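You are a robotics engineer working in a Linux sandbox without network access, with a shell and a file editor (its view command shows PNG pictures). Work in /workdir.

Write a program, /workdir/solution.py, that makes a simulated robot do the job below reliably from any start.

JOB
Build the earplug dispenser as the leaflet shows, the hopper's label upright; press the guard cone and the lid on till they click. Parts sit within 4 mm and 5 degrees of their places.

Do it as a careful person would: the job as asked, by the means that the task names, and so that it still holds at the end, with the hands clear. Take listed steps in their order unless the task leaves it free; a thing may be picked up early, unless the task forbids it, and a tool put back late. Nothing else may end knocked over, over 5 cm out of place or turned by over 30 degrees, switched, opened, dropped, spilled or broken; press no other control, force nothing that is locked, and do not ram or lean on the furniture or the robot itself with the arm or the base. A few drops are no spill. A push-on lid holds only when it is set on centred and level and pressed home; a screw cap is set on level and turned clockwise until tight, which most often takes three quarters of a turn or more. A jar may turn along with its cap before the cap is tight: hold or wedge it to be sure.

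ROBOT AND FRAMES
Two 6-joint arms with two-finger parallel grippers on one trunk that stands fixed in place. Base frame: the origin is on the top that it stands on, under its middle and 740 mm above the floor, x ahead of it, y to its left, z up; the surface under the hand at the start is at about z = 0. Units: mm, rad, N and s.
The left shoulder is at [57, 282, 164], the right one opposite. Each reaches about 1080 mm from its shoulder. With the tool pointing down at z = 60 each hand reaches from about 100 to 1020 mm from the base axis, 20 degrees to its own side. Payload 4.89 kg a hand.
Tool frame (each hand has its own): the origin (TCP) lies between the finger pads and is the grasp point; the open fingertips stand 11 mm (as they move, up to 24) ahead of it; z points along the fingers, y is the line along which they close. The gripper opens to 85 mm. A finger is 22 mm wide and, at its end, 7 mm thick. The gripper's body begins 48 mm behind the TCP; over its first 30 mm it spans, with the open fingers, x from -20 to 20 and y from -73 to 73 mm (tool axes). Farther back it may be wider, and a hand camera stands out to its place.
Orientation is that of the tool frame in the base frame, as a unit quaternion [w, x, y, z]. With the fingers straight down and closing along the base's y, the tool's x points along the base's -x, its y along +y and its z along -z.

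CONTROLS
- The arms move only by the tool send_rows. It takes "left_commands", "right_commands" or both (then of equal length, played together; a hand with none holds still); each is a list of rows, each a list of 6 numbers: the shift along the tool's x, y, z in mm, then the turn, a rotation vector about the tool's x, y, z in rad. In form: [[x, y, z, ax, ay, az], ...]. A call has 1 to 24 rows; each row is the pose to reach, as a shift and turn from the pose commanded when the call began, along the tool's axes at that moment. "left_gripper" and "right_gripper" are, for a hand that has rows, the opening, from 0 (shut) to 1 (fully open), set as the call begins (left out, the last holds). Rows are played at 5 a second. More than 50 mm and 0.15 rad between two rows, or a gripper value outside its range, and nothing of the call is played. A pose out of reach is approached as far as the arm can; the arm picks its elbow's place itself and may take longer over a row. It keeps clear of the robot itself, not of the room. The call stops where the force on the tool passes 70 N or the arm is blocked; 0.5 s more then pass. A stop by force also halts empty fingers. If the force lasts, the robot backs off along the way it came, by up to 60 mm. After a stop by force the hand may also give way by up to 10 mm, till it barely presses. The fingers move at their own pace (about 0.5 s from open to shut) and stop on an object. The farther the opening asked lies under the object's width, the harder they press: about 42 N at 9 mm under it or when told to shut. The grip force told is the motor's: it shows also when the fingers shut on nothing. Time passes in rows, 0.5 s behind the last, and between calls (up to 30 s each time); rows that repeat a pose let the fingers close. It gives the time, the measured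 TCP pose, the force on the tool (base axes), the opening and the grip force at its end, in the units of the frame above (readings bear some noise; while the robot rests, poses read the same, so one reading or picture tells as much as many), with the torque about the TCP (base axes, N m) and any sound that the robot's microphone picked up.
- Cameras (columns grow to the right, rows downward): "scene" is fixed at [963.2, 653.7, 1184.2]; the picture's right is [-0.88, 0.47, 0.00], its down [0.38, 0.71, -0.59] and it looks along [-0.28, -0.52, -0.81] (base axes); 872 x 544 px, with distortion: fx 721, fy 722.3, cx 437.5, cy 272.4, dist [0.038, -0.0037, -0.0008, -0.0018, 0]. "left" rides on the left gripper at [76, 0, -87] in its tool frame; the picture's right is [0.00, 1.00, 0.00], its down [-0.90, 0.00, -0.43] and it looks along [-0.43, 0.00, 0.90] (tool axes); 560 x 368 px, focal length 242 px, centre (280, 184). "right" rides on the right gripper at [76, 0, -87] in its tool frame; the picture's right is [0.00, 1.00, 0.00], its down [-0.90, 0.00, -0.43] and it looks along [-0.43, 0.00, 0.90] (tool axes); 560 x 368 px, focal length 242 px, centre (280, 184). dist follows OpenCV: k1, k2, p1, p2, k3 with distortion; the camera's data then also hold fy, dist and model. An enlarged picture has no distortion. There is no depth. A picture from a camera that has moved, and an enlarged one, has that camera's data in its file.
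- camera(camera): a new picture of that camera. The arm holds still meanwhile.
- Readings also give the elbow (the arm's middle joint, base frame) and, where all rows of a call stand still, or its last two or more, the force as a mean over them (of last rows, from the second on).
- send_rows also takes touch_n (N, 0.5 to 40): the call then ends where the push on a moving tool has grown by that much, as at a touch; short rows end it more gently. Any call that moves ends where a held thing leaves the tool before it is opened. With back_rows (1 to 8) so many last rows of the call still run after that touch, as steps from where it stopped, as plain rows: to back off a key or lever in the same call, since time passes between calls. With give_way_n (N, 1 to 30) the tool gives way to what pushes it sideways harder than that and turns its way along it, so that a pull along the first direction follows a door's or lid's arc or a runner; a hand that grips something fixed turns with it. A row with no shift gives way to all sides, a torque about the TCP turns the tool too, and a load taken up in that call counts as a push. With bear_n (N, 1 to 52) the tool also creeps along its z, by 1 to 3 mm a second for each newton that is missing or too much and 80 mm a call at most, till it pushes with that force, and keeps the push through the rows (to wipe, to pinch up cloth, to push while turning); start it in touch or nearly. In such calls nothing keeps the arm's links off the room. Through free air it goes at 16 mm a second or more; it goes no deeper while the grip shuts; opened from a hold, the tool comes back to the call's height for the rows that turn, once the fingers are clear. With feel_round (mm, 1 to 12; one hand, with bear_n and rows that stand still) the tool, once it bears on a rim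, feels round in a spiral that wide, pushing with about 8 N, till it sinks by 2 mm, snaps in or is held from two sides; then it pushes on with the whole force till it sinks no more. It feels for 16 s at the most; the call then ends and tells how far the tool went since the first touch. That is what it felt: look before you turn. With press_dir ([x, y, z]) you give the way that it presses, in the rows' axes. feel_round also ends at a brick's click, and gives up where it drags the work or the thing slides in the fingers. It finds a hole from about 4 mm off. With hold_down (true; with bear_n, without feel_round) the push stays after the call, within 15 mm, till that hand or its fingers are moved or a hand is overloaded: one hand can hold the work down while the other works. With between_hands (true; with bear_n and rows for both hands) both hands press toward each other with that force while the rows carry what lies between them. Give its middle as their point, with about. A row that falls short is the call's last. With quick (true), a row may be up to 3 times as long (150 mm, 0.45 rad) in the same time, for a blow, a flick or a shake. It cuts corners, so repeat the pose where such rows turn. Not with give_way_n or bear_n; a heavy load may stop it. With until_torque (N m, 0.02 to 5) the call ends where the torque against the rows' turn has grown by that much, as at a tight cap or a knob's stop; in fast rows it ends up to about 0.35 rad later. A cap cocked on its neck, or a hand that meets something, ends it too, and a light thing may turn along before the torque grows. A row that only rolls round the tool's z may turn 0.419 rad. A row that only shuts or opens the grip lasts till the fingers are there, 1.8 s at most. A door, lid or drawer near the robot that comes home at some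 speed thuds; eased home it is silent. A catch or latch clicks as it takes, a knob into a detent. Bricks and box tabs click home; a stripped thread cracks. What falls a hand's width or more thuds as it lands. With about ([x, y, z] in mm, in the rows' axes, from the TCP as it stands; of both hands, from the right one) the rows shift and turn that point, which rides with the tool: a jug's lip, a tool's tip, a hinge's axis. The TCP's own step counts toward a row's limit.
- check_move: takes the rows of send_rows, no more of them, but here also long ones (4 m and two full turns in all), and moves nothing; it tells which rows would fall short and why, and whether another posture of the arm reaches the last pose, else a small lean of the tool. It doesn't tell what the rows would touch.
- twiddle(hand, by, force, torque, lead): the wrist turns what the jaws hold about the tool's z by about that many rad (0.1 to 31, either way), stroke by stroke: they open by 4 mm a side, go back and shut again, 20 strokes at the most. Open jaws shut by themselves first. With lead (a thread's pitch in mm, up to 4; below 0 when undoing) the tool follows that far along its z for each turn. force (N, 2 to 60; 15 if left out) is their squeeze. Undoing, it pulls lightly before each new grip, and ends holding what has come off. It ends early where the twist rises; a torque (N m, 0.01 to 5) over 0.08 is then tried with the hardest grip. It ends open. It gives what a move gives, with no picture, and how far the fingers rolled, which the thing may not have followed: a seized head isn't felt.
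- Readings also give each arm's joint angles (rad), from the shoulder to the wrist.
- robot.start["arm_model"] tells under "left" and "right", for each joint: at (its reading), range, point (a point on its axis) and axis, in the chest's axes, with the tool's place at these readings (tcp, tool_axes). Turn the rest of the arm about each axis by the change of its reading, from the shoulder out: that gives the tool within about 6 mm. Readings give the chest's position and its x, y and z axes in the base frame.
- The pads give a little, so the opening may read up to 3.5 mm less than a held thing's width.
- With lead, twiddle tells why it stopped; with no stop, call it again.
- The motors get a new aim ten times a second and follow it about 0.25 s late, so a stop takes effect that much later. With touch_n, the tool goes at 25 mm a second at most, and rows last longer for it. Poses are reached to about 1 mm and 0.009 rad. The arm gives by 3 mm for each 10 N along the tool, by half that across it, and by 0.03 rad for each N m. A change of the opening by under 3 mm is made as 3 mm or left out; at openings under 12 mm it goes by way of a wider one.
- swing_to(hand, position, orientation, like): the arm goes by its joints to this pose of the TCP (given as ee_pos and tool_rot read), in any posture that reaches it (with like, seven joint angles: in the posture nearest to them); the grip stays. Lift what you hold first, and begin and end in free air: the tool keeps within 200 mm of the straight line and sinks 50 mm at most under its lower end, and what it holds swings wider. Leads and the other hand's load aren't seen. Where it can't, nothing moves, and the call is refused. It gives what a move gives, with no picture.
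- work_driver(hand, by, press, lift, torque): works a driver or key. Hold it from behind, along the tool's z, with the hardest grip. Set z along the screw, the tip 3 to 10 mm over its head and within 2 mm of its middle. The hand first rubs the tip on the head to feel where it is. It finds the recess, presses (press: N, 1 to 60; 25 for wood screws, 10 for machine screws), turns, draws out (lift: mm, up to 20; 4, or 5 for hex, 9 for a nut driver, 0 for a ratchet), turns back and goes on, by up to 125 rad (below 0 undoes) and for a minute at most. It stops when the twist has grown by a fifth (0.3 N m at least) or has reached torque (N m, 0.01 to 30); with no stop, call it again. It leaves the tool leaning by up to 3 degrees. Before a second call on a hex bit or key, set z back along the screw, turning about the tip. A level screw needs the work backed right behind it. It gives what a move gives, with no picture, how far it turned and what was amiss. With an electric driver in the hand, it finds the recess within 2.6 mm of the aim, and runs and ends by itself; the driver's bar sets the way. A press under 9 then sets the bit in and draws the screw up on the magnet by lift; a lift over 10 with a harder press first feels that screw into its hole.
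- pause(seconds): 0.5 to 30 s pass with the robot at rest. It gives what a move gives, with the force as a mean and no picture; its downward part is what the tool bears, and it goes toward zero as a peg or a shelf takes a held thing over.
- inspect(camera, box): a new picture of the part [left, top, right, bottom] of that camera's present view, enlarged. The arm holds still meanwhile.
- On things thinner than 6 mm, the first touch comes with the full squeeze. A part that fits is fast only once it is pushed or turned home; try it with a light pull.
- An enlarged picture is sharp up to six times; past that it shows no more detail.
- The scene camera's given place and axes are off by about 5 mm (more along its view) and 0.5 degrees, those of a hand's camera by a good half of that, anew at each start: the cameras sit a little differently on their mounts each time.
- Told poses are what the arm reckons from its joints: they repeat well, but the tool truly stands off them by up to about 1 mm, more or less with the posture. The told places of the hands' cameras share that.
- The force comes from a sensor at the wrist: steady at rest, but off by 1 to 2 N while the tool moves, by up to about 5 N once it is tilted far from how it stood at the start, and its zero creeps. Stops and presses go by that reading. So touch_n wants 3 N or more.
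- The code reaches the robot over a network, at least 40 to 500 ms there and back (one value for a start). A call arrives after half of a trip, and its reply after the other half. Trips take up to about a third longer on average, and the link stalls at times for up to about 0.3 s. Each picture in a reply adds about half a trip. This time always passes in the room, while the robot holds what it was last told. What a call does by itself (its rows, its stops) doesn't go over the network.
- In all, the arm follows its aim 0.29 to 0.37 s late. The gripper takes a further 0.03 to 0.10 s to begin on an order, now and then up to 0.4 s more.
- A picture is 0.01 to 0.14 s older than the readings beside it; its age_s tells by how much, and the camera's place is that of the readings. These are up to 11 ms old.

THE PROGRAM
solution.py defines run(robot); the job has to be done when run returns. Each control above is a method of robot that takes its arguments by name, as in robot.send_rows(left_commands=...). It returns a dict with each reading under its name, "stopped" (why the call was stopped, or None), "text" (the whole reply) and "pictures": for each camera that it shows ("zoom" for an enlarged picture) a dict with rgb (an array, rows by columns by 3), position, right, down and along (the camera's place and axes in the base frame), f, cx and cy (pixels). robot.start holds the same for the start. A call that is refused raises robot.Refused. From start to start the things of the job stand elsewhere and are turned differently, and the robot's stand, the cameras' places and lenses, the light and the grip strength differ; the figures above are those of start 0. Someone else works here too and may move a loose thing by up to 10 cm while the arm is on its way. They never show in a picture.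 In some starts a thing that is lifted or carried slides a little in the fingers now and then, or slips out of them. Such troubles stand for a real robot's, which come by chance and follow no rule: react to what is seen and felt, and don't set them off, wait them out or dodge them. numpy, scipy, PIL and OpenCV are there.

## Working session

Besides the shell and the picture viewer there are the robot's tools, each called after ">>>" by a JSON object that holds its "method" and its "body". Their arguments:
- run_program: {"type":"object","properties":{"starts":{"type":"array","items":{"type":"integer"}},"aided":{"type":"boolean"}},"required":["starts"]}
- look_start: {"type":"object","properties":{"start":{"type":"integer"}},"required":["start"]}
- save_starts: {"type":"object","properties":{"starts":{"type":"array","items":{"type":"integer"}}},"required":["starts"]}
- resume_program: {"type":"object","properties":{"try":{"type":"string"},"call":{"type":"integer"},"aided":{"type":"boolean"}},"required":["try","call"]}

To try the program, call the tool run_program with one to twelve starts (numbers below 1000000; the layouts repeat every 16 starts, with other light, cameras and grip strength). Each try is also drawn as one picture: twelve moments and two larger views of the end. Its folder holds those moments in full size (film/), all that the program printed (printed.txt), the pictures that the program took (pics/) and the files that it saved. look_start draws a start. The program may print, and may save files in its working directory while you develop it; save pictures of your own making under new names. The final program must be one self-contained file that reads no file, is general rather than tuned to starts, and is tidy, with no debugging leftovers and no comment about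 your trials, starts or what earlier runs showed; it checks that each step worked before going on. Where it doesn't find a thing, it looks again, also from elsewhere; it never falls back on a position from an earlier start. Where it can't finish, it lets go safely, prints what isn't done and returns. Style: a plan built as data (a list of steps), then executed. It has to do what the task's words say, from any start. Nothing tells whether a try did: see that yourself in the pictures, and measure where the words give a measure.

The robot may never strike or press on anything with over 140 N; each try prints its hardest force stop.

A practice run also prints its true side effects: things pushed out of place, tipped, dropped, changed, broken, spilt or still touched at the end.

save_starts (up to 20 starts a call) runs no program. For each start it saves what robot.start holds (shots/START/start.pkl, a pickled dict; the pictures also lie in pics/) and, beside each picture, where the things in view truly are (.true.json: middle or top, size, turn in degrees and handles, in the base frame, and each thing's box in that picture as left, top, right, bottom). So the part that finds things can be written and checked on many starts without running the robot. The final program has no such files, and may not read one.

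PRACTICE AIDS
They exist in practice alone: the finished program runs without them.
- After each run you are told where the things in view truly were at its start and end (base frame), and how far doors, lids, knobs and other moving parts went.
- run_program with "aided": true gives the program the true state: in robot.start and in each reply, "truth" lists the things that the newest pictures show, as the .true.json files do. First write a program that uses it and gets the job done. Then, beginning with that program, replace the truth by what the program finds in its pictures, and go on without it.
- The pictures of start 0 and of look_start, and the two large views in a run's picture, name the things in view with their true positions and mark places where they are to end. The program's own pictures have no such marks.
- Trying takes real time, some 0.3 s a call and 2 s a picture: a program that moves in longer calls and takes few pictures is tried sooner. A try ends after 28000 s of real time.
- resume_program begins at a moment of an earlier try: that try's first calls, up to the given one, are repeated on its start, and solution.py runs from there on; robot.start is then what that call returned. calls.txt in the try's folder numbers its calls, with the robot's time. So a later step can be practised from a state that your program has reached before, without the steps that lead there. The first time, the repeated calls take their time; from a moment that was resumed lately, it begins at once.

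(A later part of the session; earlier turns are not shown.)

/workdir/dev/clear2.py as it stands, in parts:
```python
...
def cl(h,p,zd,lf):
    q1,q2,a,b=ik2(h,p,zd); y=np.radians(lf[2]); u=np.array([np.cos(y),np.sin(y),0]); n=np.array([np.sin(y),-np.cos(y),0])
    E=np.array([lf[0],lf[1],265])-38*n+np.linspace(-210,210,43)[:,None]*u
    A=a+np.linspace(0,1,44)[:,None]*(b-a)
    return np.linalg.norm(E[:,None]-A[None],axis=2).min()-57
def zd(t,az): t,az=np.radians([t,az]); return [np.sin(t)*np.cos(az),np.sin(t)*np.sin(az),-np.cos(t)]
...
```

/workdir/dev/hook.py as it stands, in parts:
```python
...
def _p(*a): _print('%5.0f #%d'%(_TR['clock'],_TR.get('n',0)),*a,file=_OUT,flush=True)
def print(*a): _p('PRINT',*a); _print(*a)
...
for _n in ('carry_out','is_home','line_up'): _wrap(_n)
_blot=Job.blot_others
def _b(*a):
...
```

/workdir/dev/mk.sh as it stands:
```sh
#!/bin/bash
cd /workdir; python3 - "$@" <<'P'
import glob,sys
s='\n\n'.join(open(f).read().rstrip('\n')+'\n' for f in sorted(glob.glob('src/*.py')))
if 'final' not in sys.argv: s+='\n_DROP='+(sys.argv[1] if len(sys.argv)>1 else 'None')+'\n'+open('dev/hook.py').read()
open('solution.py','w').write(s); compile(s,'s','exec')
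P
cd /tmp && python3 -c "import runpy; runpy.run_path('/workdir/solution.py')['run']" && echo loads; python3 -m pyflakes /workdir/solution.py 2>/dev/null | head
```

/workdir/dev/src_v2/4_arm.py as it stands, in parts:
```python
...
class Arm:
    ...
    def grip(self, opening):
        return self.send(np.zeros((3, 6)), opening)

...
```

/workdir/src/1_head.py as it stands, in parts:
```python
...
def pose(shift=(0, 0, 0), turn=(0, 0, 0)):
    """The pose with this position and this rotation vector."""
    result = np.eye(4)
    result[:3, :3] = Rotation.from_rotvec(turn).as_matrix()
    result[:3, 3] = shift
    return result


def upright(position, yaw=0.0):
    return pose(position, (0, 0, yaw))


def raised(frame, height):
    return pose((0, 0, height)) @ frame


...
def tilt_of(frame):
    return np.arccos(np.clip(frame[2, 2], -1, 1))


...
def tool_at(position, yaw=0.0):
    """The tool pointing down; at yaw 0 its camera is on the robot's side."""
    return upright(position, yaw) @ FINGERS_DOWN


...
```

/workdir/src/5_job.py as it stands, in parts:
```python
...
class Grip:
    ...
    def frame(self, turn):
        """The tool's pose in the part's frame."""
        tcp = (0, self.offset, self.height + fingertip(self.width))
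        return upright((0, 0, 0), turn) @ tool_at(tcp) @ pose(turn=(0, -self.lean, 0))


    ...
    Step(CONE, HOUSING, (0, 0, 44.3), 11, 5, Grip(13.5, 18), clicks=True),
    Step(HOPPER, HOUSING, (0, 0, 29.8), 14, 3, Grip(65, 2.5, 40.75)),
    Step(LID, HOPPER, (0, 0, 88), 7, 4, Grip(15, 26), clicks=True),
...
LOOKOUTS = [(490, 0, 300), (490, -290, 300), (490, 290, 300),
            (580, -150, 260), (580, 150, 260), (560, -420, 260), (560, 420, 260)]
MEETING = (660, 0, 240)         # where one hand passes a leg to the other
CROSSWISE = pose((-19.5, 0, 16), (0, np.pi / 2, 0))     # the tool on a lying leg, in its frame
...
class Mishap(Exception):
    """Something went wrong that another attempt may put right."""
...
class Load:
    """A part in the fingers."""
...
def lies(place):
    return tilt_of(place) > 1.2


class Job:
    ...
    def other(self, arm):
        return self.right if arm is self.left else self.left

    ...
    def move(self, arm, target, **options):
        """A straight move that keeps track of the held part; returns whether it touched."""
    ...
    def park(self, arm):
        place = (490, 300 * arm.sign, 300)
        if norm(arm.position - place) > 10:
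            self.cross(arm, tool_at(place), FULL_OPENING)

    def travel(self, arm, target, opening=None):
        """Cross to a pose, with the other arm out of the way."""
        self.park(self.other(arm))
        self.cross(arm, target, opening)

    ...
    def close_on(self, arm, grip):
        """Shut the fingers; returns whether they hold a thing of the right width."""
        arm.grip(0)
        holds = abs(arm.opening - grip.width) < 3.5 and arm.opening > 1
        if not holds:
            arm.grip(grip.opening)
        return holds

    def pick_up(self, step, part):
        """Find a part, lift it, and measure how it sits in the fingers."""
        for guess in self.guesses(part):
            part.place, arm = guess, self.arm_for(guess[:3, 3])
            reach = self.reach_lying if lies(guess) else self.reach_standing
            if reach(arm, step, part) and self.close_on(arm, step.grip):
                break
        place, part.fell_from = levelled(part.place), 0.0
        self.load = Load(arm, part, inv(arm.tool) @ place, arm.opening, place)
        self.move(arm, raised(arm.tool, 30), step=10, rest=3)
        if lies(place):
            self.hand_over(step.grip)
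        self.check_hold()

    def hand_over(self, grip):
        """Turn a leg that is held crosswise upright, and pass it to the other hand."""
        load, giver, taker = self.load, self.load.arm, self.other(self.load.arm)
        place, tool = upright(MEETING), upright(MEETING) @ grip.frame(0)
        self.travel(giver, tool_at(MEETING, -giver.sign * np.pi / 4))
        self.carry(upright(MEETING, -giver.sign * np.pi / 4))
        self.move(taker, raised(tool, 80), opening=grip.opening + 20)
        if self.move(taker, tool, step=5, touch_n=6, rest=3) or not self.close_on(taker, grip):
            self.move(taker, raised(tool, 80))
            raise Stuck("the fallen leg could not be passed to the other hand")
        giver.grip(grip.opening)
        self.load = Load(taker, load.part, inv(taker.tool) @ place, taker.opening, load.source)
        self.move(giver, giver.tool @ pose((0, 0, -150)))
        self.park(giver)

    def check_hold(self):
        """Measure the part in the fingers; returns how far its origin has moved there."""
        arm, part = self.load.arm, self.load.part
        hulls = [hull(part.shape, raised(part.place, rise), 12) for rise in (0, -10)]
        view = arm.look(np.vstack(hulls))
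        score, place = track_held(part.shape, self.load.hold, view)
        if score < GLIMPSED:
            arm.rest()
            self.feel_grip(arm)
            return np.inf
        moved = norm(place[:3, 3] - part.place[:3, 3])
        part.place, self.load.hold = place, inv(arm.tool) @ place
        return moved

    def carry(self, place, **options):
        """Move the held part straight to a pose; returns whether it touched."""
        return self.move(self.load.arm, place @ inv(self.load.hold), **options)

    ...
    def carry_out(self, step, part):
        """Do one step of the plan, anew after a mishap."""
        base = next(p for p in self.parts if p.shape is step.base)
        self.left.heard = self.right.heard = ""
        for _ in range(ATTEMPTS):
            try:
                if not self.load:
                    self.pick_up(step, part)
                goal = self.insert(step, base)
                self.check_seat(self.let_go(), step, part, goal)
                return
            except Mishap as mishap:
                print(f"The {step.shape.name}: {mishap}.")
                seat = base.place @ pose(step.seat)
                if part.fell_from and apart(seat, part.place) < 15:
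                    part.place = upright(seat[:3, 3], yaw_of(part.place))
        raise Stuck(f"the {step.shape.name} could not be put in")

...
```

```bash
cd /workdir && python3 - <<'P'
f='src/5_job.py'; s=open(f).read()
s=s.replace("MEETING = (660, 0, 240) ","MEETING = (590, 0, 340) ")
s=s.replace("holds = abs(arm.opening - grip.width) < 3.5 and arm.opening > 1","holds = max(1, grip.width - 3.5) < arm.opening < grip.width + 2")
open(f,'w').write(s)
f='dev/hook.py'; s=open(f).read()
s=s.replace("_blot=Job.blot_others","""_co=Job.close_on
def _c(self,arm,grip):
    g=arm.grip
    def gg(o):
        out=g(o)
        if o==0: _p('   closed',arm.opening,'for',grip.width)
        return out
    arm.grip=gg
    try: return _co(self,arm,grip)
    finally: del arm.grip
Job.close_on=_c
_blot=Job.blot_others""")
open(f,'w').write(s)
P
dev/mk.sh
```

```text
loads
```

>>> {"method": "run_program", "body": {"starts": [1,3,15,19]}}

```text
start 1: the program ran to its end; ended at 534 s after 237 calls; force stops 0; side effects: none; picture: runs/029_start1/film.png
truly, at the start (base frame, mm): dispenser foot middle [628.0, -88.0, 18.0], turned 41.0 degrees; dispenser leg middle [597.0, -468.0, 49.0], turned 79.0 degrees; dispenser leg middle [608.0, -409.0, 49.0], turned 79.0 degrees; dispenser leg middle [619.0, -350.0, 49.0], turned 79.0 degrees; catch dish middle [539.0, -317.0, 16.0], turned 79.0 degrees; wheel housing middle [451.0, -404.0, 32.0], turned 79.0 degrees; metering wheel middle [621.0, 146.0, 18.0], turned 90.0 degrees; clear hopper middle [487.0, 254.0, 52.0], turned 90.0 degrees; guard cone middle [586.0, 256.0, 18.0], turned 63.0 degrees; hopper lid middle [501.0, 146.0, 21.0], turned 90.0 degrees; leg tray middle [527.0, -378.0, 12.0], turned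 79.0 degrees; hopper tray middle [552.0, 202.0, 6.0], turned 90.0 degrees; leaflet middle [216.0, -62.0, 133.0], turned 80.0 degrees
truly, at the end (base frame, mm): dispenser foot middle [628.0, -88.0, 18.0], turned 41.0 degrees; dispenser leg middle [592.0, -45.0, 59.0], turned 59.0 degrees; dispenser leg middle [683.0, -78.0, 59.0], turned 79.0 degrees; dispenser leg middle [609.0, -141.0, 59.0], turned 50.0 degrees; catch dish middle [628.0, -88.0, 26.0], turned 90.0 degrees; wheel housing middle [621.0, -80.0, 116.0], turned 40.0 degrees; metering wheel middle [628.0, -88.0, 118.0], turned 100.0 degrees; clear hopper middle [488.0, 258.0, 52.0], turned 93.0 degrees; guard cone middle [628.0, -88.0, 146.0], turned 83.0 degrees; hopper lid middle [501.0, 146.0, 21.0], turned 90.0 degrees; leg tray middle [527.0, -378.0, 12.0], turned 79.0 degrees; hopper tray middle [552.0, 202.0, 6.0], turned 90.0 degrees; leaflet middle [248.0, -78.0, 133.0], turned 89.0 degrees
The build is not finished: the hopper is not to be seen.
Not put in: hopper, lid.

start 3: the program ran to its end; ended at 524 s after 222 calls; force stops 0; side effects: none; picture: runs/029_start3/film.png
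truly, at the start (base frame, mm): dispenser foot middle [534.0, -94.0, 18.0], turned -120.0 degrees; dispenser leg middle [613.0, -438.0, 49.0], turned 93.0 degrees; dispenser leg middle [609.0, -378.0, 49.0], turned 93.0 degrees; dispenser leg middle [606.0, -318.0, 49.0], turned 93.0 degrees; catch dish middle [521.0, -305.0, 16.0], turned 93.0 degrees; wheel housing middle [456.0, -411.0, 32.0], turned 93.0 degrees; metering wheel middle [576.0, 110.0, 18.0], turned 69.0 degrees; clear hopper middle [489.0, 259.0, 52.0], turned 69.0 degrees; guard cone middle [592.0, 209.0, 18.0], turned -106.0 degrees; hopper lid middle [464.0, 153.0, 21.0], turned 69.0 degrees; hopper tray middle [531.0, 187.0, 6.0], turned 69.0 degrees; leaflet middle [195.0, -71.0, 133.0], turned 80.0 degrees; leg tray middle [524.0, -367.0, 12.0], turned 93.0 degrees
truly, at the end (base frame, mm): dispenser foot middle [534.0, -94.0, 18.0], turned -120.0 degrees; dispenser leg middle [485.0, -122.0, 59.0], turned 93.0 degrees; dispenser leg middle [533.0, -38.0, 59.0], turned 124.0 degrees; dispenser leg middle [582.0, -121.0, 59.0], turned 93.0 degrees; catch dish middle [534.0, -94.0, 26.0], turned 52.0 degrees; wheel housing middle [524.0, -99.0, 116.0], turned 120.0 degrees; metering wheel middle [533.0, -93.0, 118.0], turned 60.0 degrees; clear hopper middle [533.0, -94.0, 166.0], turned 69.0 degrees; guard cone middle [533.0, -94.0, 146.0], turned -106.0 degrees; hopper lid middle [533.0, -94.0, 223.0], turned 69.0 degrees; leg tray middle [524.0, -367.0, 12.0], turned 93.0 degrees; hopper tray middle [531.0, 187.0, 6.0], turned 69.0 degrees; leaflet middle [231.0, -87.0, 133.0], turned 90.0 degrees
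The dispenser is built.

start 15: the program ran to its end; ended at 483 s after 222 calls; force stops 0; side effects: none; picture: runs/029_start15/film.png
truly, at the start (base frame, mm): dispenser foot middle [630.0, -6.0, 18.0], turned -61.0 degrees; dispenser leg middle [614.0, -331.0, 49.0], turned 105.0 degrees; dispenser leg middle [598.0, -273.0, 49.0], turned 105.0 degrees; dispenser leg middle [583.0, -215.0, 49.0], turned 105.0 degrees; catch dish middle [496.0, -220.0, 16.0], turned 105.0 degrees; wheel housing middle [455.0, -337.0, 32.0], turned 105.0 degrees; metering wheel middle [615.0, 256.0, 18.0], turned 104.0 degrees; clear hopper middle [469.0, 341.0, 52.0], turned 140.0 degrees; guard cone middle [561.0, 390.0, 18.0], turned 99.0 degrees; hopper lid middle [499.0, 225.0, 21.0], turned 104.0 degrees; hopper tray middle [533.0, 292.0, 6.0], turned 104.0 degrees; leg tray middle [512.0, -280.0, 12.0], turned 105.0 degrees
truly, at the end (base frame, mm): dispenser foot middle [630.0, -6.0, 18.0], turned -61.0 degrees; dispenser leg middle [582.0, 23.0, 59.0], turned 125.0 degrees; dispenser leg middle [628.0, -62.0, 59.0], turned 134.0 degrees; dispenser leg middle [679.0, 21.0, 59.0], turned 104.0 degrees; catch dish middle [630.0, -6.0, 26.0], turned 54.0 degrees; wheel housing middle [621.0, -1.0, 116.0], turned 59.0 degrees; metering wheel middle [630.0, -7.0, 118.0], turned 119.0 degrees; clear hopper middle [630.0, -6.0, 166.0], turned 138.0 degrees; guard cone middle [630.0, -6.0, 146.0], turned 98.0 degrees; hopper lid middle [630.0, -6.0, 223.0], turned 103.0 degrees; leg tray middle [512.0, -280.0, 12.0], turned 105.0 degrees; hopper tray middle [533.0, 292.0, 6.0], turned 104.0 degrees; leaflet middle [205.0, -33.0, 133.0],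 turned 84.0 degrees
The dispenser is built.

start 19: the program ran to its end; ended at 526 s after 239 calls; force stops 0; side effects: none; picture: runs/029_start19/film.png
truly, at the start (base frame, mm): dispenser foot middle [534.0, -94.0, 18.0], turned -120.0 degrees; dispenser leg middle [613.0, -438.0, 49.0], turned 93.0 degrees; dispenser leg middle [609.0, -378.0, 49.0], turned 93.0 degrees; dispenser leg middle [606.0, -318.0, 49.0], turned 93.0 degrees; catch dish middle [521.0, -305.0, 16.0], turned 93.0 degrees; wheel housing middle [456.0, -411.0, 32.0], turned 93.0 degrees; metering wheel middle [576.0, 110.0, 18.0], turned 69.0 degrees; clear hopper middle [489.0, 259.0, 52.0], turned 69.0 degrees; guard cone middle [592.0, 209.0, 18.0], turned -106.0 degrees; hopper lid middle [464.0, 153.0, 21.0], turned 69.0 degrees; leaflet middle [195.0, -71.0, 133.0], turned 80.0 degrees; leg tray middle [524.0, -367.0, 12.0], turned 93.0 degrees; hopper tray middle [531.0, 187.0, 6.0], turned 69.0 degrees
truly, at the end (base frame, mm): dispenser foot middle [534.0, -94.0, 18.0], turned -120.0 degrees; dispenser leg middle [485.0, -122.0, 59.0], turned 51.0 degrees; dispenser leg middle [582.0, -121.0, 59.0], turned 100.0 degrees; dispenser leg middle [533.0, -38.0, 59.0], turned 113.0 degrees; catch dish middle [534.0, -94.0, 26.0], turned 102.0 degrees; wheel housing middle [525.0, -99.0, 116.0], turned 120.0 degrees; metering wheel middle [534.0, -94.0, 118.0], turned 60.0 degrees; clear hopper middle [489.0, 264.0, 52.0], turned 69.0 degrees; guard cone middle [534.0, -94.0, 146.0], turned -105.0 degrees; hopper lid middle [464.0, 153.0, 21.0], turned 69.0 degrees; leg tray middle [524.0, -367.0, 12.0], turned 93.0 degrees; hopper tray middle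 [531.0, 187.0, 6.0], turned 69.0 degrees; leaflet middle [235.0, -89.0, 133.0], turned 91.0 degrees
The build is not finished: the hopper is not to be seen.
Not put in: hopper, lid.
```

```bash
cd /workdir; for s in 1 3 15 19; do echo "## $s: $(grep closed runs/029_start$s/trace.txt | awk '{printf "%s/%s ", $4,$6}')"; grep -E "leant" runs/029_start$s/trace.txt | cut -c1-110; done; sed -n '/== hopper/,$p' runs/029_start1/trace.txt | cut -c1-120 | head -14
```

```text
## 1: 56.7/58 12.0/12 11.7/12 11.7/12 7.5/8 21.9/22 18.0/18 4.5/2.5 4.5/2.5 4.5/2.5 4.5/2.5 4.5/2.5 
## 3: 57.6/58 12.1/12 12.1/12 12.1/12 7.9/8 20.3/22 17.6/18 4.0/2.5 25.9/26 
## 15: 57.5/58 11.6/12 11.9/12 11.6/12 8.1/8 21.3/22 17.6/18 4.3/2.5 25.1/26 
## 19: 57.7/58 11.9/12 11.9/12 11.9/12 8.0/8 20.3/22 17.5/18 4.5/2.5 4.5/2.5 4.5/2.5 4.5/2.5 4.5/2.5 
  400 #176 == hopper
  407 #179    v58 hopper 0.53 [487.4, 254.3, 3.8] t[-0.0, -0.1] y-0.0 moved 3.5    TRUE 
  414 #182    v59 hopper 0.51 [487.2, 253.9, 4.0] t[0.1, -0.0] y0.0 moved 0.5    TRUE 
  416 #183    closed 4.5 for 2.5
  421 #187    v60 cands hopper [(0.48, [488, 256, 4], 0), (0.22, [372, 173, 4], 0), (0.21, [452, 183, 4], 0)]
  428 #189    v61 hopper 0.51 [487.6, 255.4, 4.0] t[0.1, 0.1] y-0.0 moved 0.5    TRUE 
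  434 #192    v62 hopper 0.51 [487.7, 255.4, 4.2] t[0.0, 0.0] y-0.0 moved 0.2    TRUE 
  436 #193    closed 4.5 for 2.5
  442 #197    v63 cands hopper [(0.52, [487, 256, 4], 0), (0.23, [375, 226, 4], 0), (0.21, [375, 195, 4], 0)]
  448 #199    v64 hopper 0.50 [487.6, 255.8, 3.8] t[-0.0, 0.0] y-0.0 moved 0.7    TRUE 
  454 #202    v65 hopper 0.49 [487.5, 255.8, 4.2] t[-0.1, 0.0] y0.0 moved 0.4    TRUE 
  456 #203    closed 4.5 for 2.5
  462 #207    v66 cands hopper [(0.46, [488, 256, 4], 0), (0.24, [767, -49, 4], 0)]
  468 #209    v67 hopper 0.53 [487.9, 256.4, 4.1] t[0.0, 0.1] y-0.0 moved 0.4    TRUE 
```

```bash
cd /workdir && sed -i 's/Grip(65, 2.5, 40.75)/Grip(65, 4.2, 40)/' src/5_job.py && cat dev/clear.py dev/clear2.py | cut -c1-220 | head -90
```

```text
import numpy as np, json, pickle
from scipy.spatial.transform import Rotation as Rot
def ik(h,p):
    s=1 if h=='right' else -1
    d=np.array([p[0]-60,s*p[1]+420]); L=np.hypot(*d); q1=np.arctan2(d[1],d[0])-np.arcsin(133/L)
    r=np.sqrt(L*L-133**2)-100; z=p[2]+242-164; D=np.hypot(r,z)
    q2=np.arctan2(r,z)-np.arccos((425**2+D*D-392**2)/(2*425*D))
    u=np.array([np.cos(q1),np.sin(q1),0]); n=np.array([-np.sin(q1),np.cos(q1),0])
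    a=np.array([60,-420,164])+138*n; b=a+425*(np.sin(q2)*u+[0,0,np.cos(q2)])
    a[1]*=s; b[1]*=s
    return q1,q2,a,b
def clear(h,p,lf):
    q1,q2,a,b=ik(h,p); y=np.radians(lf[2]); u=np.array([np.cos(y),np.sin(y),0]); n=np.array([np.sin(y),-np.cos(y),0])
    E=np.array([lf[0],lf[1],265])-38*n+np.linspace(-210,210,43)[:,None]*u
    A=a+np.linspace(0,1,44)[:,None]*(b-a)
    return np.linalg.norm(E[:,None]-A[None],axis=2).min()-55
print(ik('right',[522.6,-204,293.6])[:2], ik('left',[660.8,273.7,250.3])[:2])
for i in range(16):
    T=json.load(open(f'shots/{i}/pics/000_scene.true.json'))['things']; d={t['name']:t for t in T}
    if i==14: lf=(237,-30,97)
    elif 'leaflet' not in d: continue
    else: lf=(*d['leaflet']['centre'][:2],d['leaflet']['yaw'])
    f=np.array(d['dispenser foot']['centre'],float); l=np.array(d['dispenser leg']['centre'],float)
    print(i,lf,f[:2],'R dish',round(clear('right',[*f[:2],40],lf)),'R leg',round(clear('right',[f[0]+56,f[1],95],lf)),'R legpick',round(clear('right',[*l[:2],85],lf)),'R look',round(clear('right',[f[0]+60,f[1],200],lf)),
print()
def worst(h,p,tilt):
    t=np.radians(tilt); s=1 if h=='right' else -1
    q=np.array([p[0]-242*np.sin(t),p[1],p[2]-242*(1-np.cos(t))])
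    return min(clear(h,q,(187,s*cy,90+s*dy)) for cy in(-105,-70,-30) for dy in (-11,11))-2
for nm,p in (('leg',(652,-260,80)),('leg',(613,-438,80)),('leg',(634,-380,80)),('leg',(590,-173,80)),('dish',(567,-243,25)),('dishplace',(630,-90,40)),('legplace',(686,-90,90)),('housing',(630,-90,140)),('wheel',(620,-25
    print(nm,p,[round(worst('right',p,t)) for t in (0,10,15,20,25,30,35)])
import numpy as np, json
exec(open('dev/clear.py').read().split("print(ik")[0])
def ik2(h,p,zdir):
    s=1 if h=='right' else -1
    p=np.array(p,float)*[1,s,1]; zd=np.array(zdir)*[1,s,1]
    w=p-242*zd
    d=w[:2]-[60,-420]; L=np.hypot(*d); q1=np.arctan2(d[1],d[0])-np.arcsin(133/L)
    u=np.array([np.cos(q1),np.sin(q1),0]); n=np.array([-np.sin(q1),np.cos(q1),0])
    k=np.cross(zd,n); k/=np.linalg.norm(k); k*=np.sign(k@u)
    w1=w-100*k-[60,-420,164]; r=w1@u; z=w1[2]; D=np.hypot(r,z)
    q2=np.arctan2(r,z)-np.arccos((425**2+D*D-392**2)/(2*425*D))
    a=np.array([60,-420,164])+138*n; b=a+425*(np.sin(q2)*u+[0,0,np.cos(q2)])
    a[1]*=s; b[1]*=s
    return q1,q2,a,b
def cl(h,p,zd,lf):
    q1,q2,a,b=ik2(h,p,zd); y=np.radians(lf[2]); u=np.array([np.cos(y),np.sin(y),0]); n=np.array([np.sin(y),-np.cos(y),0])
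    E=np.array([lf[0],lf[1],265])-38*n+np.linspace(-210,210,43)[:,None]*u
    A=a+np.linspace(0,1,44)[:,None]*(b-a)
    return np.linalg.norm(E[:,None]-A[None],axis=2).min()-57
def zd(t,az): t,az=np.radians([t,az]); return [np.sin(t)*np.cos(az),np.sin(t)*np.sin(az),-np.cos(t)]
print(ik2('right',[480.3,-70.1,301.5],zd(60,180))[:2])
for nm,p,lf in (('3',(613,-438,80),(195,-71,80)),('3',(606,-318,80),(195,-71,80)),('3 dish',(521,-305,25),(195,-71,80)),('3 hous',(466,-411,50),(195,-71,80)),('1',(597,-468,80),(216,-62,80)),('1 place',(680,-88,90),(216,
    print(nm,p,'vertical',round(cl('right',p,zd(0,0),lf)))
    for t in (15,30,45): print('   tilt',t,[(az,round(cl('right',p,zd(t,az),lf))) for az in (0,-30,-60,-90,-120,-180,90,45)])
```

```bash
cd /workdir && cat > dev/clear3.py <<'P'
src=open('dev/clear2.py').read().split("print(ik2")[0]
exec(src)
L={3:((195,-71,80),(534,-94),[(613,-438),(606,-318)],(521,-305),(466,-411)),
   1:((216,-62,80),(628,-88),[(597,-468),(619,-350)],(539,-317),(461,-404)),
   15:((200,-30,83),(630,-6),[(614,-331),(583,-215)],(496,-220),(465,-337)),
   7:((213,-100,80),(523,-30),[(594,-377),(617,-259)],(536,-226),(458,-313))}
for k,(lf,f,legs,dish,hous) in L.items():
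    print('layout',k)
    poses=[('park',(490,-300,300)),('cal',(*f,140)),('dish',(*dish,38)),('dishput',(*f,48)),('leg',(*legs[0],78)),('leg',(*legs[1],78)),
      ('sock+x',(f[0]+50,f[1]+25,88)),('sock-y',(f[0],f[1]-56,88)),('sock-x',(f[0]-50,f[1]-25,88)),('hous',(*hous,52)),('housput',(*f,136))]
    for n,p in poses: print('  %-8s'%n,'vert %4d'%cl('right',p,zd(0,0),lf),' lean15 az',[(az,round(cl('right',p,zd(15,az),lf))) for az in (0,45,90,-45,180)],' left %d'%cl('left',p,zd(0,0),lf))
P
python3 dev/clear3.py 2>&1 | grep -v Warn
```

```text
layout 3
Traceback (most recent call last):
  File "/workdir/dev/clear3.py", line 11, in <module>
    for n,p in poses: print('  %-8s'%n,'vert %4d'%cl('right',p,zd(0,0),lf),' lean15 az',[(az,round(cl('right',p,zd(15,az),lf))) for az in (0,45,90,-45,180)],' left %d'%cl('left',p,zd(0,0),lf))
                                                                                                                                                             ~~~~~~~~~~^~~~~~~~~~~~~~~~~~~~~~~~
ValueError: cannot convert float NaN to integer
```

```bash
cd /workdir && sed -i "s/' left %d'%cl/' left %.0f'%cl/" dev/clear3.py && python3 -W ignore dev/clear3.py
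```

```text
layout 3
  park     vert   15  lean15 az [(0, 26), (45, 10), (90, -2), (-45, 35), (180, 1)]  left nan
  cal      vert   24  lean15 az [(0, 38), (45, 28), (90, 16), (-45, 38), (180, 6)]  left 123
  dish     vert  -24  lean15 az [(0, -23), (45, -32), (90, -35), (-45, -13), (180, -32)]  left 19
  dishput  vert    7  lean15 az [(0, 18), (45, 7), (90, -3), (-45, 21), (180, -8)]  left 99
  leg      vert  -30  lean15 az [(0, -31), (45, -22), (90, -18), (-45, -36), (180, -27)]  left nan
  leg      vert  -34  lean15 az [(0, -30), (45, -36), (90, -38), (-45, -24), (180, -41)]  left nan
  sock+x   vert    2  lean15 az [(0, 15), (45, 6), (90, -5), (-45, 15), (180, -15)]  left 95
  sock-y   vert   10  lean15 az [(0, 20), (45, 9), (90, -2), (-45, 24), (180, -6)]  left 95
  sock-x   vert   28  lean15 az [(0, 40), (45, 28), (90, 17), (-45, 43), (180, 12)]  left 126
  hous     vert  -33  lean15 az [(0, -34), (45, -31), (90, -28), (-45, -28), (180, -35)]  left nan
  housput  vert   23  lean15 az [(0, 37), (45, 27), (90, 15), (-45, 38), (180, 6)]  left 122
layout 1
  park     vert   37  lean15 az [(0, 47), (45, 31), (90, 20), (-45, 57), (180, 24)]  left nan
  cal      vert   14  lean15 az [(0, 30), (45, 21), (90, 9), (-45, 28), (180, -6)]  left 88
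  dish     vert   -7  lean15 az [(0, -6), (45, -14), (90, -17), (-45, 2), (180, -16)]  left 6
  dishput  vert   -1  lean15 az [(0, 10), (45, 1), (90, -8), (-45, 11), (180, -19)]  left 66
  leg      vert  -18  lean15 az [(0, -17), (45, -12), (90, -10), (-45, -20), (180, -18)]  left nan
  leg      vert  -18  lean15 az [(0, -15), (45, -19), (90, -22), (-45, -10), (180, -26)]  left nan
  sock+x   vert   -9  lean15 az [(0, 5), (45, -3), (90, -14), (-45, 4), (180, -30)]  left 58
  sock-y   vert    3  lean15 az [(0, 14), (45, 5), (90, -5), (-45, 16), (180, -15)]  left 57
  sock-x   vert   21  lean15 az [(0, 33), (45, 23), (90, 13), (-45, 34), (180, 3)]  left 95
  hous     vert  -10  lean15 az [(0, -13), (45, -17), (90, -17), (-45, -2), (180, -15)]  left nan
  housput  vert   14  lean15 az [(0, 29), (45, 20), (90, 8), (-45, 28), (180, -6)]  left 87
layout 15
  park     vert   42  lean15 az [(0, 51), (45, 37), (90, 27), (-45, 61), (180, 30)]  left nan
  cal      vert   14  lean15 az [(0, 32), (45, 26), (90, 15), (-45, 26), (180, -9)]  left 73
  dish     vert   26  lean15 az [(0, 31), (45, 21), (90, 15), (-45, 38), (180, 15)]  left 64
  dishput  vert   -1  lean15 az [(0, 11), (45, 6), (90, -3), (-45, 8), (180, -22)]  left 52
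  leg      vert    2  lean15 az [(0, 5), (45, 3), (90, 3), (-45, 7), (180, -2)]  left nan
  leg      vert   14  lean15 az [(0, 22), (45, 14), (90, 8), (-45, 25), (180, 3)]  left 30
  sock+x   vert  -14  lean15 az [(0, 2), (45, -2), (90, -12), (-45, -4), (180, -40)]  left 46
  sock-y   vert    8  lean15 az [(0, 22), (45, 15), (90, 6), (-45, 19), (180, -11)]  left 52
  sock-x   vert   24  lean15 az [(0, 38), (45, 31), (90, 21), (-45, 36), (180, 5)]  left 79
  hous     vert   15  lean15 az [(0, 16), (45, 9), (90, 7), (-45, 25), (180, 10)]  left 31
  housput  vert   14  lean15 az [(0, 31), (45, 25), (90, 14), (-45, 25), (180, -9)]  left 72
layout 7
  park     vert   34  lean15 az [(0, 45), (45, 29), (90, 17), (-45, 53), (180, 20)]  left nan
  cal      vert   50  lean15 az [(0, 64), (45, 56), (90, 44), (-45, 63), (180, 33)]  left 170
  dish     vert    6  lean15 az [(0, 12), (45, 0), (90, -8), (-45, 20), (180, -6)]  left 70
  dishput  vert   36  lean15 az [(0, 47), (45, 38), (90, 27), (-45, 48), (180, 20)]  left 145
  leg      vert  -29  lean15 az [(0, -26), (45, -38), (90, -45), (-45, -17), (180, -39)]  left nan
  leg      vert  -10  lean15 az [(0, -3), (45, -15), (90, -24), (-45, 3), (180, -24)]  left -0
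  sock+x   vert   29  lean15 az [(0, 42), (45, 34), (90, 23), (-45, 42), (180, 11)]  left 141
  sock-y   vert   39  lean15 az [(0, 51), (45, 41), (90, 30), (-45, 53), (180, 23)]  left 145
  sock-x   vert   56  lean15 az [(0, 67), (45, 58), (90, 47), (-45, 68), (180, 40)]  left 173
  hous     vert    7  lean15 az [(0, 10), (45, -5), (90, -12), (-45, 23), (180, -2)]  left 73
  housput  vert   50  lean15 az [(0, 63), (45, 55), (90, 44), (-45, 63), (180, 33)]  left 169
```

```bash
cd /workdir && cat > dev/clear4.py <<'P'
exec(open('dev/clear2.py').read().split("print(ik2")[0])
LF=[(195,-71,80),(216,-62,80),(213,-100,80),(200,-30,83)]
for p in [(490,0,300),(490,-290,300),(580,-150,260),(560,-420,260),(500,-420,300),(460,-430,280),(440,-420,260),(600,-300,300),(620,-200,300),(590,0,340),(613,-438,180),(613,-438,240),(613,-438,300)]:
    print(p,[round(cl('right',p,zd(0,0),lf)) for lf in LF])
print('giver',[[round(cl('right',(x-14,-14,z+16),zd(90,45),lf)) for lf in LF] for x,z in((660,240),(590,340),(560,380))])
print('taker',[[round(cl('right',(x,0,z+74),zd(15,0),lf)) for lf in LF] for x,z in((660,240),(590,340),(560,380))])
P
python3 -W ignore dev/clear4.py
```

```text
(490, 0, 300) [55, 77, 73, 80]
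(490, -290, 300) [18, 40, 37, 44]
(580, -150, 260) [17, 39, 36, 43]
(560, -420, 260) [-28, -5, -13, 10]
(500, -420, 300) [-20, 3, -2, 14]
(460, -430, 280) [-19, 3, -1, 14]
(440, -420, 260) [-14, 7, 4, 17]
(600, -300, 300) [-9, 13, 9, 21]
(620, -200, 300) [1, 23, 20, 29]
(590, 0, 340) [21, 41, 42, 42]
(613, -438, 180) [-35, -17, -33, 5]
(613, -438, 240) [-34, -15, -28, 6]
(613, -438, 300) [-34, -13, -25, 6]
giver [[-44, -28, -26, -18], [1, 22, 21, 26], [20, 42, 40, 46]]
taker [[18, 37, 38, 38], [41, 62, 60, 65], [50, 71, 67, 74]]
```

```bash
cd /workdir && python3 - <<'P'
f='src/5_job.py'; s=open(f).read()
def rep(a,b):
    global s
    assert s.count(a)==1,a
    s=s.replace(a,b)
rep("(560, -420, 260), (560, 420, 260)]","(440, -420, 260), (440, 420, 260)]")
rep("MEETING = (590, 0, 340) ","MEETING = (570, 0, 360) ")
rep("    return tilt_of(place) > 1.2\n","    return abs(place[2, 2]) < 0.4\n")
rep('''        """Find a part, lift it, and measure how it sits in the fingers."""
''','''        """Find a part, grip it and lift it."""
''')
rep('''        if lies(place):
            self.hand_over(step.grip)
        self.check_hold()
''','')
old=s[s.index("        load, giver, taker = self.load,"):s.index("    def check_hold(self):")]
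rep(old,'''        load, giver, taker = self.load, self.load.arm, self.other(self.load.arm)
        place, yaw = upright(MEETING), -giver.sign * np.pi / 4
        self.travel(giver, tool_at(MEETING, yaw))
        self.carry(upright(MEETING, yaw))
        tool = place @ grip.frame(0)
        self.move(taker, raised(tool, 80), opening=grip.opening + 20)
        if self.move(taker, tool, step=5, touch_n=6, rest=3) or not self.close_on(taker, grip):
            self.move(taker, raised(tool, 80))
            raise Mishap("the other hand did not get hold of it")
        giver.grip(grip.opening)
        self.load = Load(taker, load.part, inv(taker.tool) @ place, taker.opening,
                         upright(load.source[:3, 3]))
        self.move(giver, giver.tool @ pose((0, 0, -100)))
        self.park(giver)

''')
rep('''                    self.pick_up(step, part)
                goal =''','''                    self.pick_up(step, part)
                if lies(self.load.hold):
                    self.hand_over(step.grip)
                self.check_hold()
                goal =''')
open(f,'w').write(s)
P
dev/mk.sh "dict(shapes=['leg'],calls=[3],most=3,steps=4,tip=0.2)"
```

```text
loads
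```

>>> {"method": "run_program", "body": {"starts": [21,22,23,26,27,28], "aided": true}}

```text
start 21: the program ran to its end; ended at 216 s after 94 calls; force stops 0; side effects: none; picture: runs/030_start21/film.png
truly, at the start (base frame, mm): dispenser foot middle [505.0, -35.0, 18.0], turned -3.0 degrees; dispenser leg middle [604.0, -367.0, 49.0], turned 84.0 degrees; dispenser leg middle [610.0, -307.0, 49.0], turned 84.0 degrees; dispenser leg middle [616.0, -247.0, 49.0], turned 84.0 degrees; catch dish middle [533.0, -222.0, 16.0], turned 84.0 degrees; wheel housing middle [453.0, -317.0, 32.0], turned 84.0 degrees; metering wheel middle [575.0, 170.0, 18.0], turned 72.0 degrees; clear hopper middle [500.0, 331.0, 52.0], turned 158.0 degrees; guard cone middle [590.0, 282.0, 18.0], turned -102.0 degrees; hopper lid middle [461.0, 207.0, 21.0], turned 72.0 degrees; hopper tray middle [526.0, 244.0, 6.0], turned 72.0 degrees; leg tray middle [527.0, -284.0, 12.0], turned 84.0 degrees; leaflet middle [219.0, 49.0, 133.0], turned 91.0 degrees
truly, at the end (base frame, mm): dispenser foot middle [505.0, -35.0, 18.0], turned -3.0 degrees; dispenser leg middle [604.0, -367.0, 49.0], turned 84.0 degrees; dispenser leg middle [610.0, -307.0, 49.0], turned 84.0 degrees; dispenser leg middle [616.0, -247.0, 49.0], turned 84.0 degrees; catch dish middle [533.0, -222.0, 16.0], turned 84.0 degrees; wheel housing middle [483.0, -314.0, 32.0], turned 82.0 degrees; metering wheel middle [575.0, 170.0, 18.0], turned 72.0 degrees; clear hopper middle [500.0, 331.0, 52.0], turned 158.0 degrees; guard cone middle [590.0, 282.0, 18.0], turned -102.0 degrees; hopper lid middle [461.0, 207.0, 21.0], turned 72.0 degrees; leg tray middle [527.0, -284.0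, 12.0], turned 84.0 degrees; hopper tray middle [526.0, 244.0, 6.0], turned 72.0 degrees; leaflet middle [219.0, 49.0, 133.0], turned 91.0 degrees
The build is not finished: the catch dish is not to be seen.
Not put in: catch dish, leg, leg, leg.

start 22: the program ran to its end; ended at 666 s after 305 calls; force stops 0; side effects: disp leg on the floor; picture: runs/030_start22/film.png
truly, at the start (base frame, mm): dispenser foot middle [471.0, 70.0, 18.0], turned 80.0 degrees; dispenser leg middle [578.0, -292.0, 49.0], turned 84.0 degrees; dispenser leg middle [584.0, -233.0, 49.0], turned 84.0 degrees; dispenser leg middle [590.0, -173.0, 49.0], turned 84.0 degrees; catch dish middle [507.0, -148.0, 16.0], turned 84.0 degrees; wheel housing middle [427.0, -243.0, 32.0], turned 84.0 degrees; metering wheel middle [577.0, 286.0, 18.0], turned 98.0 degrees; clear hopper middle [429.0, 374.0, 52.0], turned 98.0 degrees; guard cone middle [520.0, 385.0, 18.0], turned -71.0 degrees; hopper lid middle [458.0, 269.0, 21.0], turned 98.0 degrees; leg tray middle [501.0, -210.0, 12.0], turned 84.0 degrees; hopper tray middle [500.0, 331.0, 6.0], turned 98.0 degrees; leaflet middle [189.0, 37.0, 133.0], turned 99.0 degrees
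truly, at the end (base frame, mm): dispenser foot middle [471.0, 70.0, 18.0], turned 80.0 degrees; dispenser leg middle [860.0, -200.0, -734.0], turned -85.0 degrees; dispenser leg middle [416.0, 80.0, 59.0], turned 165.0 degrees; dispenser leg middle [507.0, 113.0, 59.0], turned 67.0 degrees; catch dish middle [472.0, 70.0, 26.0], turned 74.0 degrees; wheel housing middle [427.0, -243.0, 32.0], turned 84.0 degrees; metering wheel middle [577.0, 286.0, 18.0], turned 98.0 degrees; clear hopper middle [429.0, 374.0, 52.0], turned 98.0 degrees; guard cone middle [520.0, 385.0, 18.0], turned -71.0 degrees; hopper lid middle [458.0, 269.0, 21.0], turned 98.0 degrees; hopper tray middle [500.0, 331.0, 6.0], turned 98.0 degrees; leg tray middle [501.0, -210.0, 12.0], turned 84.0 degrees; leaflet middle [217.0, 44.0, 133.0], turned 92.0 degrees
The leg: it slipped out of the fingers.
The leg: it slipped out of the fingers.
The leg: it slipped out of the fingers.
The leg: the right arm met something.
The leg: the right arm met something.
The leg: the right arm met something.
The leg: the right arm met something.
The build is not finished: the leg could not be put in.
Not put in: leg.

start 23: the program ran to its end; ended at 645 s after 274 calls; force stops 0; side effects: none; picture: runs/030_start23/film.png
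truly, at the start (base frame, mm): dispenser foot middle [523.0, -30.0, 18.0], turned 12.0 degrees; dispenser leg middle [594.0, -377.0, 49.0], turned 79.0 degrees; dispenser leg middle [605.0, -318.0, 49.0], turned 79.0 degrees; dispenser leg middle [617.0, -259.0, 49.0], turned 79.0 degrees; catch dish middle [536.0, -226.0, 16.0], turned 79.0 degrees; wheel housing middle [448.0, -313.0, 32.0], turned 79.0 degrees; metering wheel middle [588.0, 175.0, 18.0], turned 79.0 degrees; clear hopper middle [475.0, 305.0, 52.0], turned 79.0 degrees; guard cone middle [580.0, 284.0, 18.0], turned -14.0 degrees; hopper lid middle [470.0, 196.0, 21.0], turned 79.0 degrees; leg tray middle [525.0, -287.0, 12.0], turned 79.0 degrees; hopper tray middle [529.0, 242.0, 6.0], turned 79.0 degrees
truly, at the end (base frame, mm): dispenser foot middle [523.0, -30.0, 18.0], turned 12.0 degrees; dispenser leg middle [576.0, -47.0, 59.0], turned 57.0 degrees; dispenser leg middle [481.0, -67.0, 59.0], turned 180.0 degrees; dispenser leg middle [511.0, 25.0, 59.0], turned 24.0 degrees; catch dish middle [523.0, -30.0, 26.0], turned 60.0 degrees; wheel housing middle [448.0, -313.0, 32.0], turned 79.0 degrees; metering wheel middle [588.0, 175.0, 18.0], turned 79.0 degrees; clear hopper middle [475.0, 305.0, 52.0], turned 79.0 degrees; guard cone middle [580.0, 284.0, 18.0], turned -14.0 degrees; hopper lid middle [470.0, 196.0, 21.0], turned 79.0 degrees; leg tray middle [525.0, -287.0, 12.0], turned 79.0 degrees; hopper tray middle [529.0, 242.0, 6.0], turned 79.0 degrees; leaflet middle [242.0, -112.0, 133.0], turned 88.0 degrees
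The leg: it slipped out of the fingers.
The leg: it slipped out of the fingers.
The leg: it slipped out of the fingers.
The dispenser is built.

start 26: the program ran to its end; ended at 527 s after 217 calls; force stops 0; side effects: none; picture: runs/030_start26/film.png
truly, at the start (base frame, mm): dispenser foot middle [595.0, -38.0, 18.0], turned 177.0 degrees; dispenser leg middle [605.0, -375.0, 49.0], turned 94.0 degrees; dispenser leg middle [602.0, -315.0, 49.0], turned 94.0 degrees; dispenser leg middle [598.0, -255.0, 49.0], turned 94.0 degrees; catch dish middle [512.0, -243.0, 16.0], turned 94.0 degrees; wheel housing middle [448.0, -349.0, 32.0], turned 94.0 degrees; metering wheel middle [597.0, 158.0, 18.0], turned 79.0 degrees; clear hopper middle [516.0, 306.0, 52.0], turned -141.0 degrees; guard cone middle [618.0, 266.0, 18.0], turned 79.0 degrees; hopper lid middle [479.0, 180.0, 21.0], turned 79.0 degrees; leg tray middle [516.0, -305.0, 12.0], turned 94.0 degrees; hopper tray middle [539.0, 225.0, 6.0], turned 79.0 degrees; leaflet middle [224.0, -101.0, 133.0], turned 83.0 degrees
truly, at the end (base frame, mm): dispenser foot middle [595.0, -38.0, 18.0], turned 177.0 degrees; dispenser leg middle [641.0, -146.0, 6.0], turned 131.0 degrees; dispenser leg middle [548.0, -7.0, 59.0], turned -59.0 degrees; dispenser leg middle [598.0, -255.0, 49.0], turned 93.0 degrees; catch dish middle [595.0, -37.0, 26.0], turned 61.0 degrees; wheel housing middle [448.0, -349.0, 32.0], turned 94.0 degrees; metering wheel middle [597.0, 158.0, 18.0], turned 79.0 degrees; clear hopper middle [516.0, 306.0, 52.0], turned -141.0 degrees; guard cone middle [618.0, 266.0, 18.0], turned 79.0 degrees; hopper lid middle [479.0, 180.0, 21.0], turned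 79.0 degrees; leg tray middle [516.0, -305.0, 12.0], turned 94.0 degrees; hopper tray middle [539.0, 225.0, 6.0], turned 79.0 degrees; leaflet middle [230.0, -104.0, 133.0], turned 85.0 degrees
The leg: it slipped out of the fingers.
The leg: it slipped out of the fingers.
The build is not finished: the leg is not to be seen.
Not put in: leg, leg.

start 27: the program ran to its end; ended at 275 s after 128 calls; force stops 0; side effects: none; picture: runs/030_start27/film.png
truly, at the start (base frame, mm): dispenser foot middle [526.0, -32.0, 18.0], turned 141.0 degrees; dispenser leg middle [588.0, -391.0, 49.0], turned 79.0 degrees; dispenser leg middle [600.0, -332.0, 49.0], turned 79.0 degrees; dispenser leg middle [611.0, -273.0, 49.0], turned 79.0 degrees; catch dish middle [531.0, -240.0, 16.0], turned 79.0 degrees; wheel housing middle [442.0, -326.0, 32.0], turned 79.0 degrees; metering wheel middle [598.0, 216.0, 18.0], turned 90.0 degrees; clear hopper middle [463.0, 323.0, 52.0], turned 90.0 degrees; guard cone middle [598.0, 326.0, 18.0], turned 90.0 degrees; hopper lid middle [478.0, 215.0, 21.0], turned 90.0 degrees; leg tray middle [519.0, -301.0, 12.0], turned 79.0 degrees; hopper tray middle [528.0, 271.0, 6.0], turned 90.0 degrees; leaflet middle [210.0, 22.0, 133.0], turned 91.0 degrees
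truly, at the end (base frame, mm): dispenser foot middle [526.0, -32.0, 18.0], turned 141.0 degrees; dispenser leg middle [588.0, -391.0, 49.0], turned 79.0 degrees; dispenser leg middle [598.0, -339.0, 30.0], turned 9.0 degrees; dispenser leg middle [611.0, -273.0, 49.0], turned 79.0 degrees; catch dish middle [526.0, -31.0, 26.0], turned 69.0 degrees; wheel housing middle [442.0, -326.0, 32.0], turned 79.0 degrees; metering wheel middle [598.0, 214.0, 18.0], turned 90.0 degrees; clear hopper middle [463.0, 322.0, 52.0], turned 90.0 degrees; guard cone middle [598.0, 324.0, 18.0], turned 90.0 degrees; hopper lid middle [478.0, 214.0, 21.0], turned 90.0 degrees; leg tray middle [519.0, -301.0, 12.0], turned 79.0 degrees; hopper tray middle [528.0, 270.0, 6.0], turned 90.0 degrees; leaflet middle [210.0, 22.0, 133.0], turned 91.0 degrees
The leg: it slipped out of the fingers.
The build is not finished: the leg is not to be seen.
Not put in: leg, leg, leg.

start 28: the program ran to its end; ended at 518 s after 234 calls; force stops 0; side effects: none; picture: runs/030_start28/film.png
truly, at the start (base frame, mm): dispenser foot middle [505.0, 12.0, 18.0], turned -147.0 degrees; dispenser leg middle [620.0, -315.0, 49.0], turned 92.0 degrees; dispenser leg middle [618.0, -255.0, 49.0], turned 92.0 degrees; dispenser leg middle [616.0, -195.0, 49.0], turned 92.0 degrees; catch dish middle [530.0, -181.0, 16.0], turned 92.0 degrees; wheel housing middle [464.0, -286.0, 32.0], turned 92.0 degrees; metering wheel middle [596.0, 247.0, 18.0], turned 95.0 degrees; clear hopper middle [498.0, 355.0, 52.0], turned 104.0 degrees; guard cone middle [600.0, 353.0, 18.0], turned 101.0 degrees; hopper lid middle [477.0, 236.0, 21.0], turned 95.0 degrees; hopper tray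 middle [522.0, 296.0, 6.0], turned 95.0 degrees; leg tray middle [533.0, -243.0, 12.0], turned 92.0 degrees; leaflet middle [230.0, -71.0, 133.0], turned 82.0 degrees
truly, at the end (base frame, mm): dispenser foot middle [505.0, 14.0, 18.0], turned -147.0 degrees; dispenser leg middle [566.0, -284.0, 10.0], turned 90.0 degrees; dispenser leg middle [449.0, 11.0, 59.0], turned 162.0 degrees; dispenser leg middle [530.0, 64.0, 59.0], turned 96.0 degrees; catch dish middle [505.0, 15.0, 26.0], turned 95.0 degrees; wheel housing middle [462.0, -293.0, 32.0], turned 92.0 degrees; metering wheel middle [596.0, 247.0, 18.0], turned 95.0 degrees; clear hopper middle [498.0, 355.0, 52.0], turned 104.0 degrees; guard cone middle [600.0, 353.0, 18.0], turned 101.0 degrees; hopper lid middle [477.0, 236.0, 21.0], turned 95.0 degrees; hopper tray middle [522.0, 296.0, 6.0], turned 95.0 degrees; leg tray middle [533.0, -243.0, 12.0], turned 92.0 degrees; leaflet middle [238.0, -74.0, 133.0], turned 84.0 degrees
The leg: it slipped out of the fingers.
The leg: it slipped out of the fingers.
The leg: it slipped out of the fingers.
The build is not finished: the leg is not to be seen.
Not put in: leg.
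```

```bash
cd /workdir && sed -E 's/ +/ /g; s/, /,/g' runs/030_start21/trace.txt | grep -v "foot\|mount" | cut -c1-150 | head -30
```

```text
 3 #2 v0 cands catch dish [(0.3,[581,285,4],0),(0.29,[449,216,4],0),(0.28,[565,179,4],0)]
 3 #2 v0 cands leg [(0.27,[461,202,4],0),(0.24,[569,144,4],0)]
 7 #4 v1 cands catch dish [(0.69,[532,-221,4],0),(0.35,[447,-318,4],0),(0.32,[480,-332,4],0)]
 7 #4 v1 cands leg [(0.58,[610,-306,4],0),(0.53,[604,-366,4],0),(0.53,[616,-247,4],0)]
 60 #21 == catch dish
 68 #24 v9 catch dish 0.83 [533.1,-222.6,4.2] t[0.1,-0.0] y0.0 moved 1.5 TRUE [533,-222,16] t0 y84
 80 #30 v10 cands catch dish [(0.78,[533,-222,4],0),(0.31,[729,-381,4],0),(0.23,[511,-309,4],0)]
 83 #32 v11 catch dish 0.84 [533.1,-222.4,4.1] t[0.1,-0.0] y0.0 moved 0.2 TRUE [533,-222,16] t0 y84
 96 #38 v12 cands catch dish [(0.67,[533,-223,4],0),(0.31,[630,-210,4],0),(0.28,[475,-314,4],0)]
 100 #40 v13 catch dish 0.83 [533.0,-222.4,4.1] t[0.1,0.0] y0.0 moved 0.6 TRUE [533,-222,16] t0 y84
 113 #46 v14 catch dish 0.11 [640.3,-211.7,4.1] t[-0.9,1.1] y0.0 moved 10.2 TRUE [533,-222,16] t0 y84
 116 #48 v15 cands catch dish [(0.68,[532,-223,4],0),(0.24,[456,-185,4],0)]
 120 #50 v16 catch dish 0.83 [533.1,-222.4,4.1] t[0.0,-0.0] y0.0 moved 0.7 TRUE [533,-222,16] t0 y84
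 134 #56 v17 cands catch dish [(0.55,[533,-223,4],0),(0.32,[404,-367,4],0)]
 138 #58 v18 catch dish 0.82 [533.1,-222.5,4.1] t[0.1,-0.1] y-0.0 moved 0.8 TRUE [533,-222,16] t0 y84
 154 #65 v19 catch dish 0.10 [400.0,-372.9,-0.8] t[-0.2,-0.3] y-0.0 moved 8.1 TRUE [533,-222,16] t0 y84
 162 #69 v20 cands catch dish [(0.59,[534,-223,4],0),(0.26,[568,155,4],0),(0.21,[677,203,4],0)]
 170 #72 v21 catch dish 0.85 [533.4,-222.6,4.1] t[-0.0,-0.0] y0.0 moved 0.6 TRUE [533,-222,16] t0 y84
 186 #79 v22 catch dish 0.09 [566.7,155.0,3.8] t[-0.5,0.8] y0.0 moved 1.1 TRUE [533,-222,16] t0 y84
 189 #81 v23 cands catch dish [(0.26,[460,190,4],0),(0.24,[588,272,4],0),(0.21,[580,161,4],0)]
 193 #83 v24 catch dish 0.09 [470.2,192.4,-0.5] t[0.3,0.4] y0.0 moved 11.1 TRUE [533,-222,16] t0 y84
 197 #85 v25 cands catch dish [(0.33,[580,287,4],0),(0.32,[564,181,4],0),(0.28,[447,216,4],0)]
 201 #87 v26 catch dish 0.11 [583.8,287.1,-0.7] t[-0.0,-1.5] y-0.0 moved 6.2 TRUE [533,-222,16] t0 y84
 204 #89 v27 catch dish 0.12 [561.9,177.4,4.8] t[0.4,-0.4] y-0.0 moved 4.5 TRUE [533,-222,16] t0 y84
 208 #91 v28 cands catch dish [(0.27,[450,227,4],0)]
 212 #93 v29 catch dish 0.09 [457.4,220.7,4.6] t[0.7,1.0] y0.0 moved 10.0 TRUE [533,-222,16] t0 y84
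 212 #93 PRINT The build is not finished: the catch dish is not to be seen.
 216 #94 PRINT Not put in: catch dish,leg,leg,leg.
 216 #94 end,cpu 32
```

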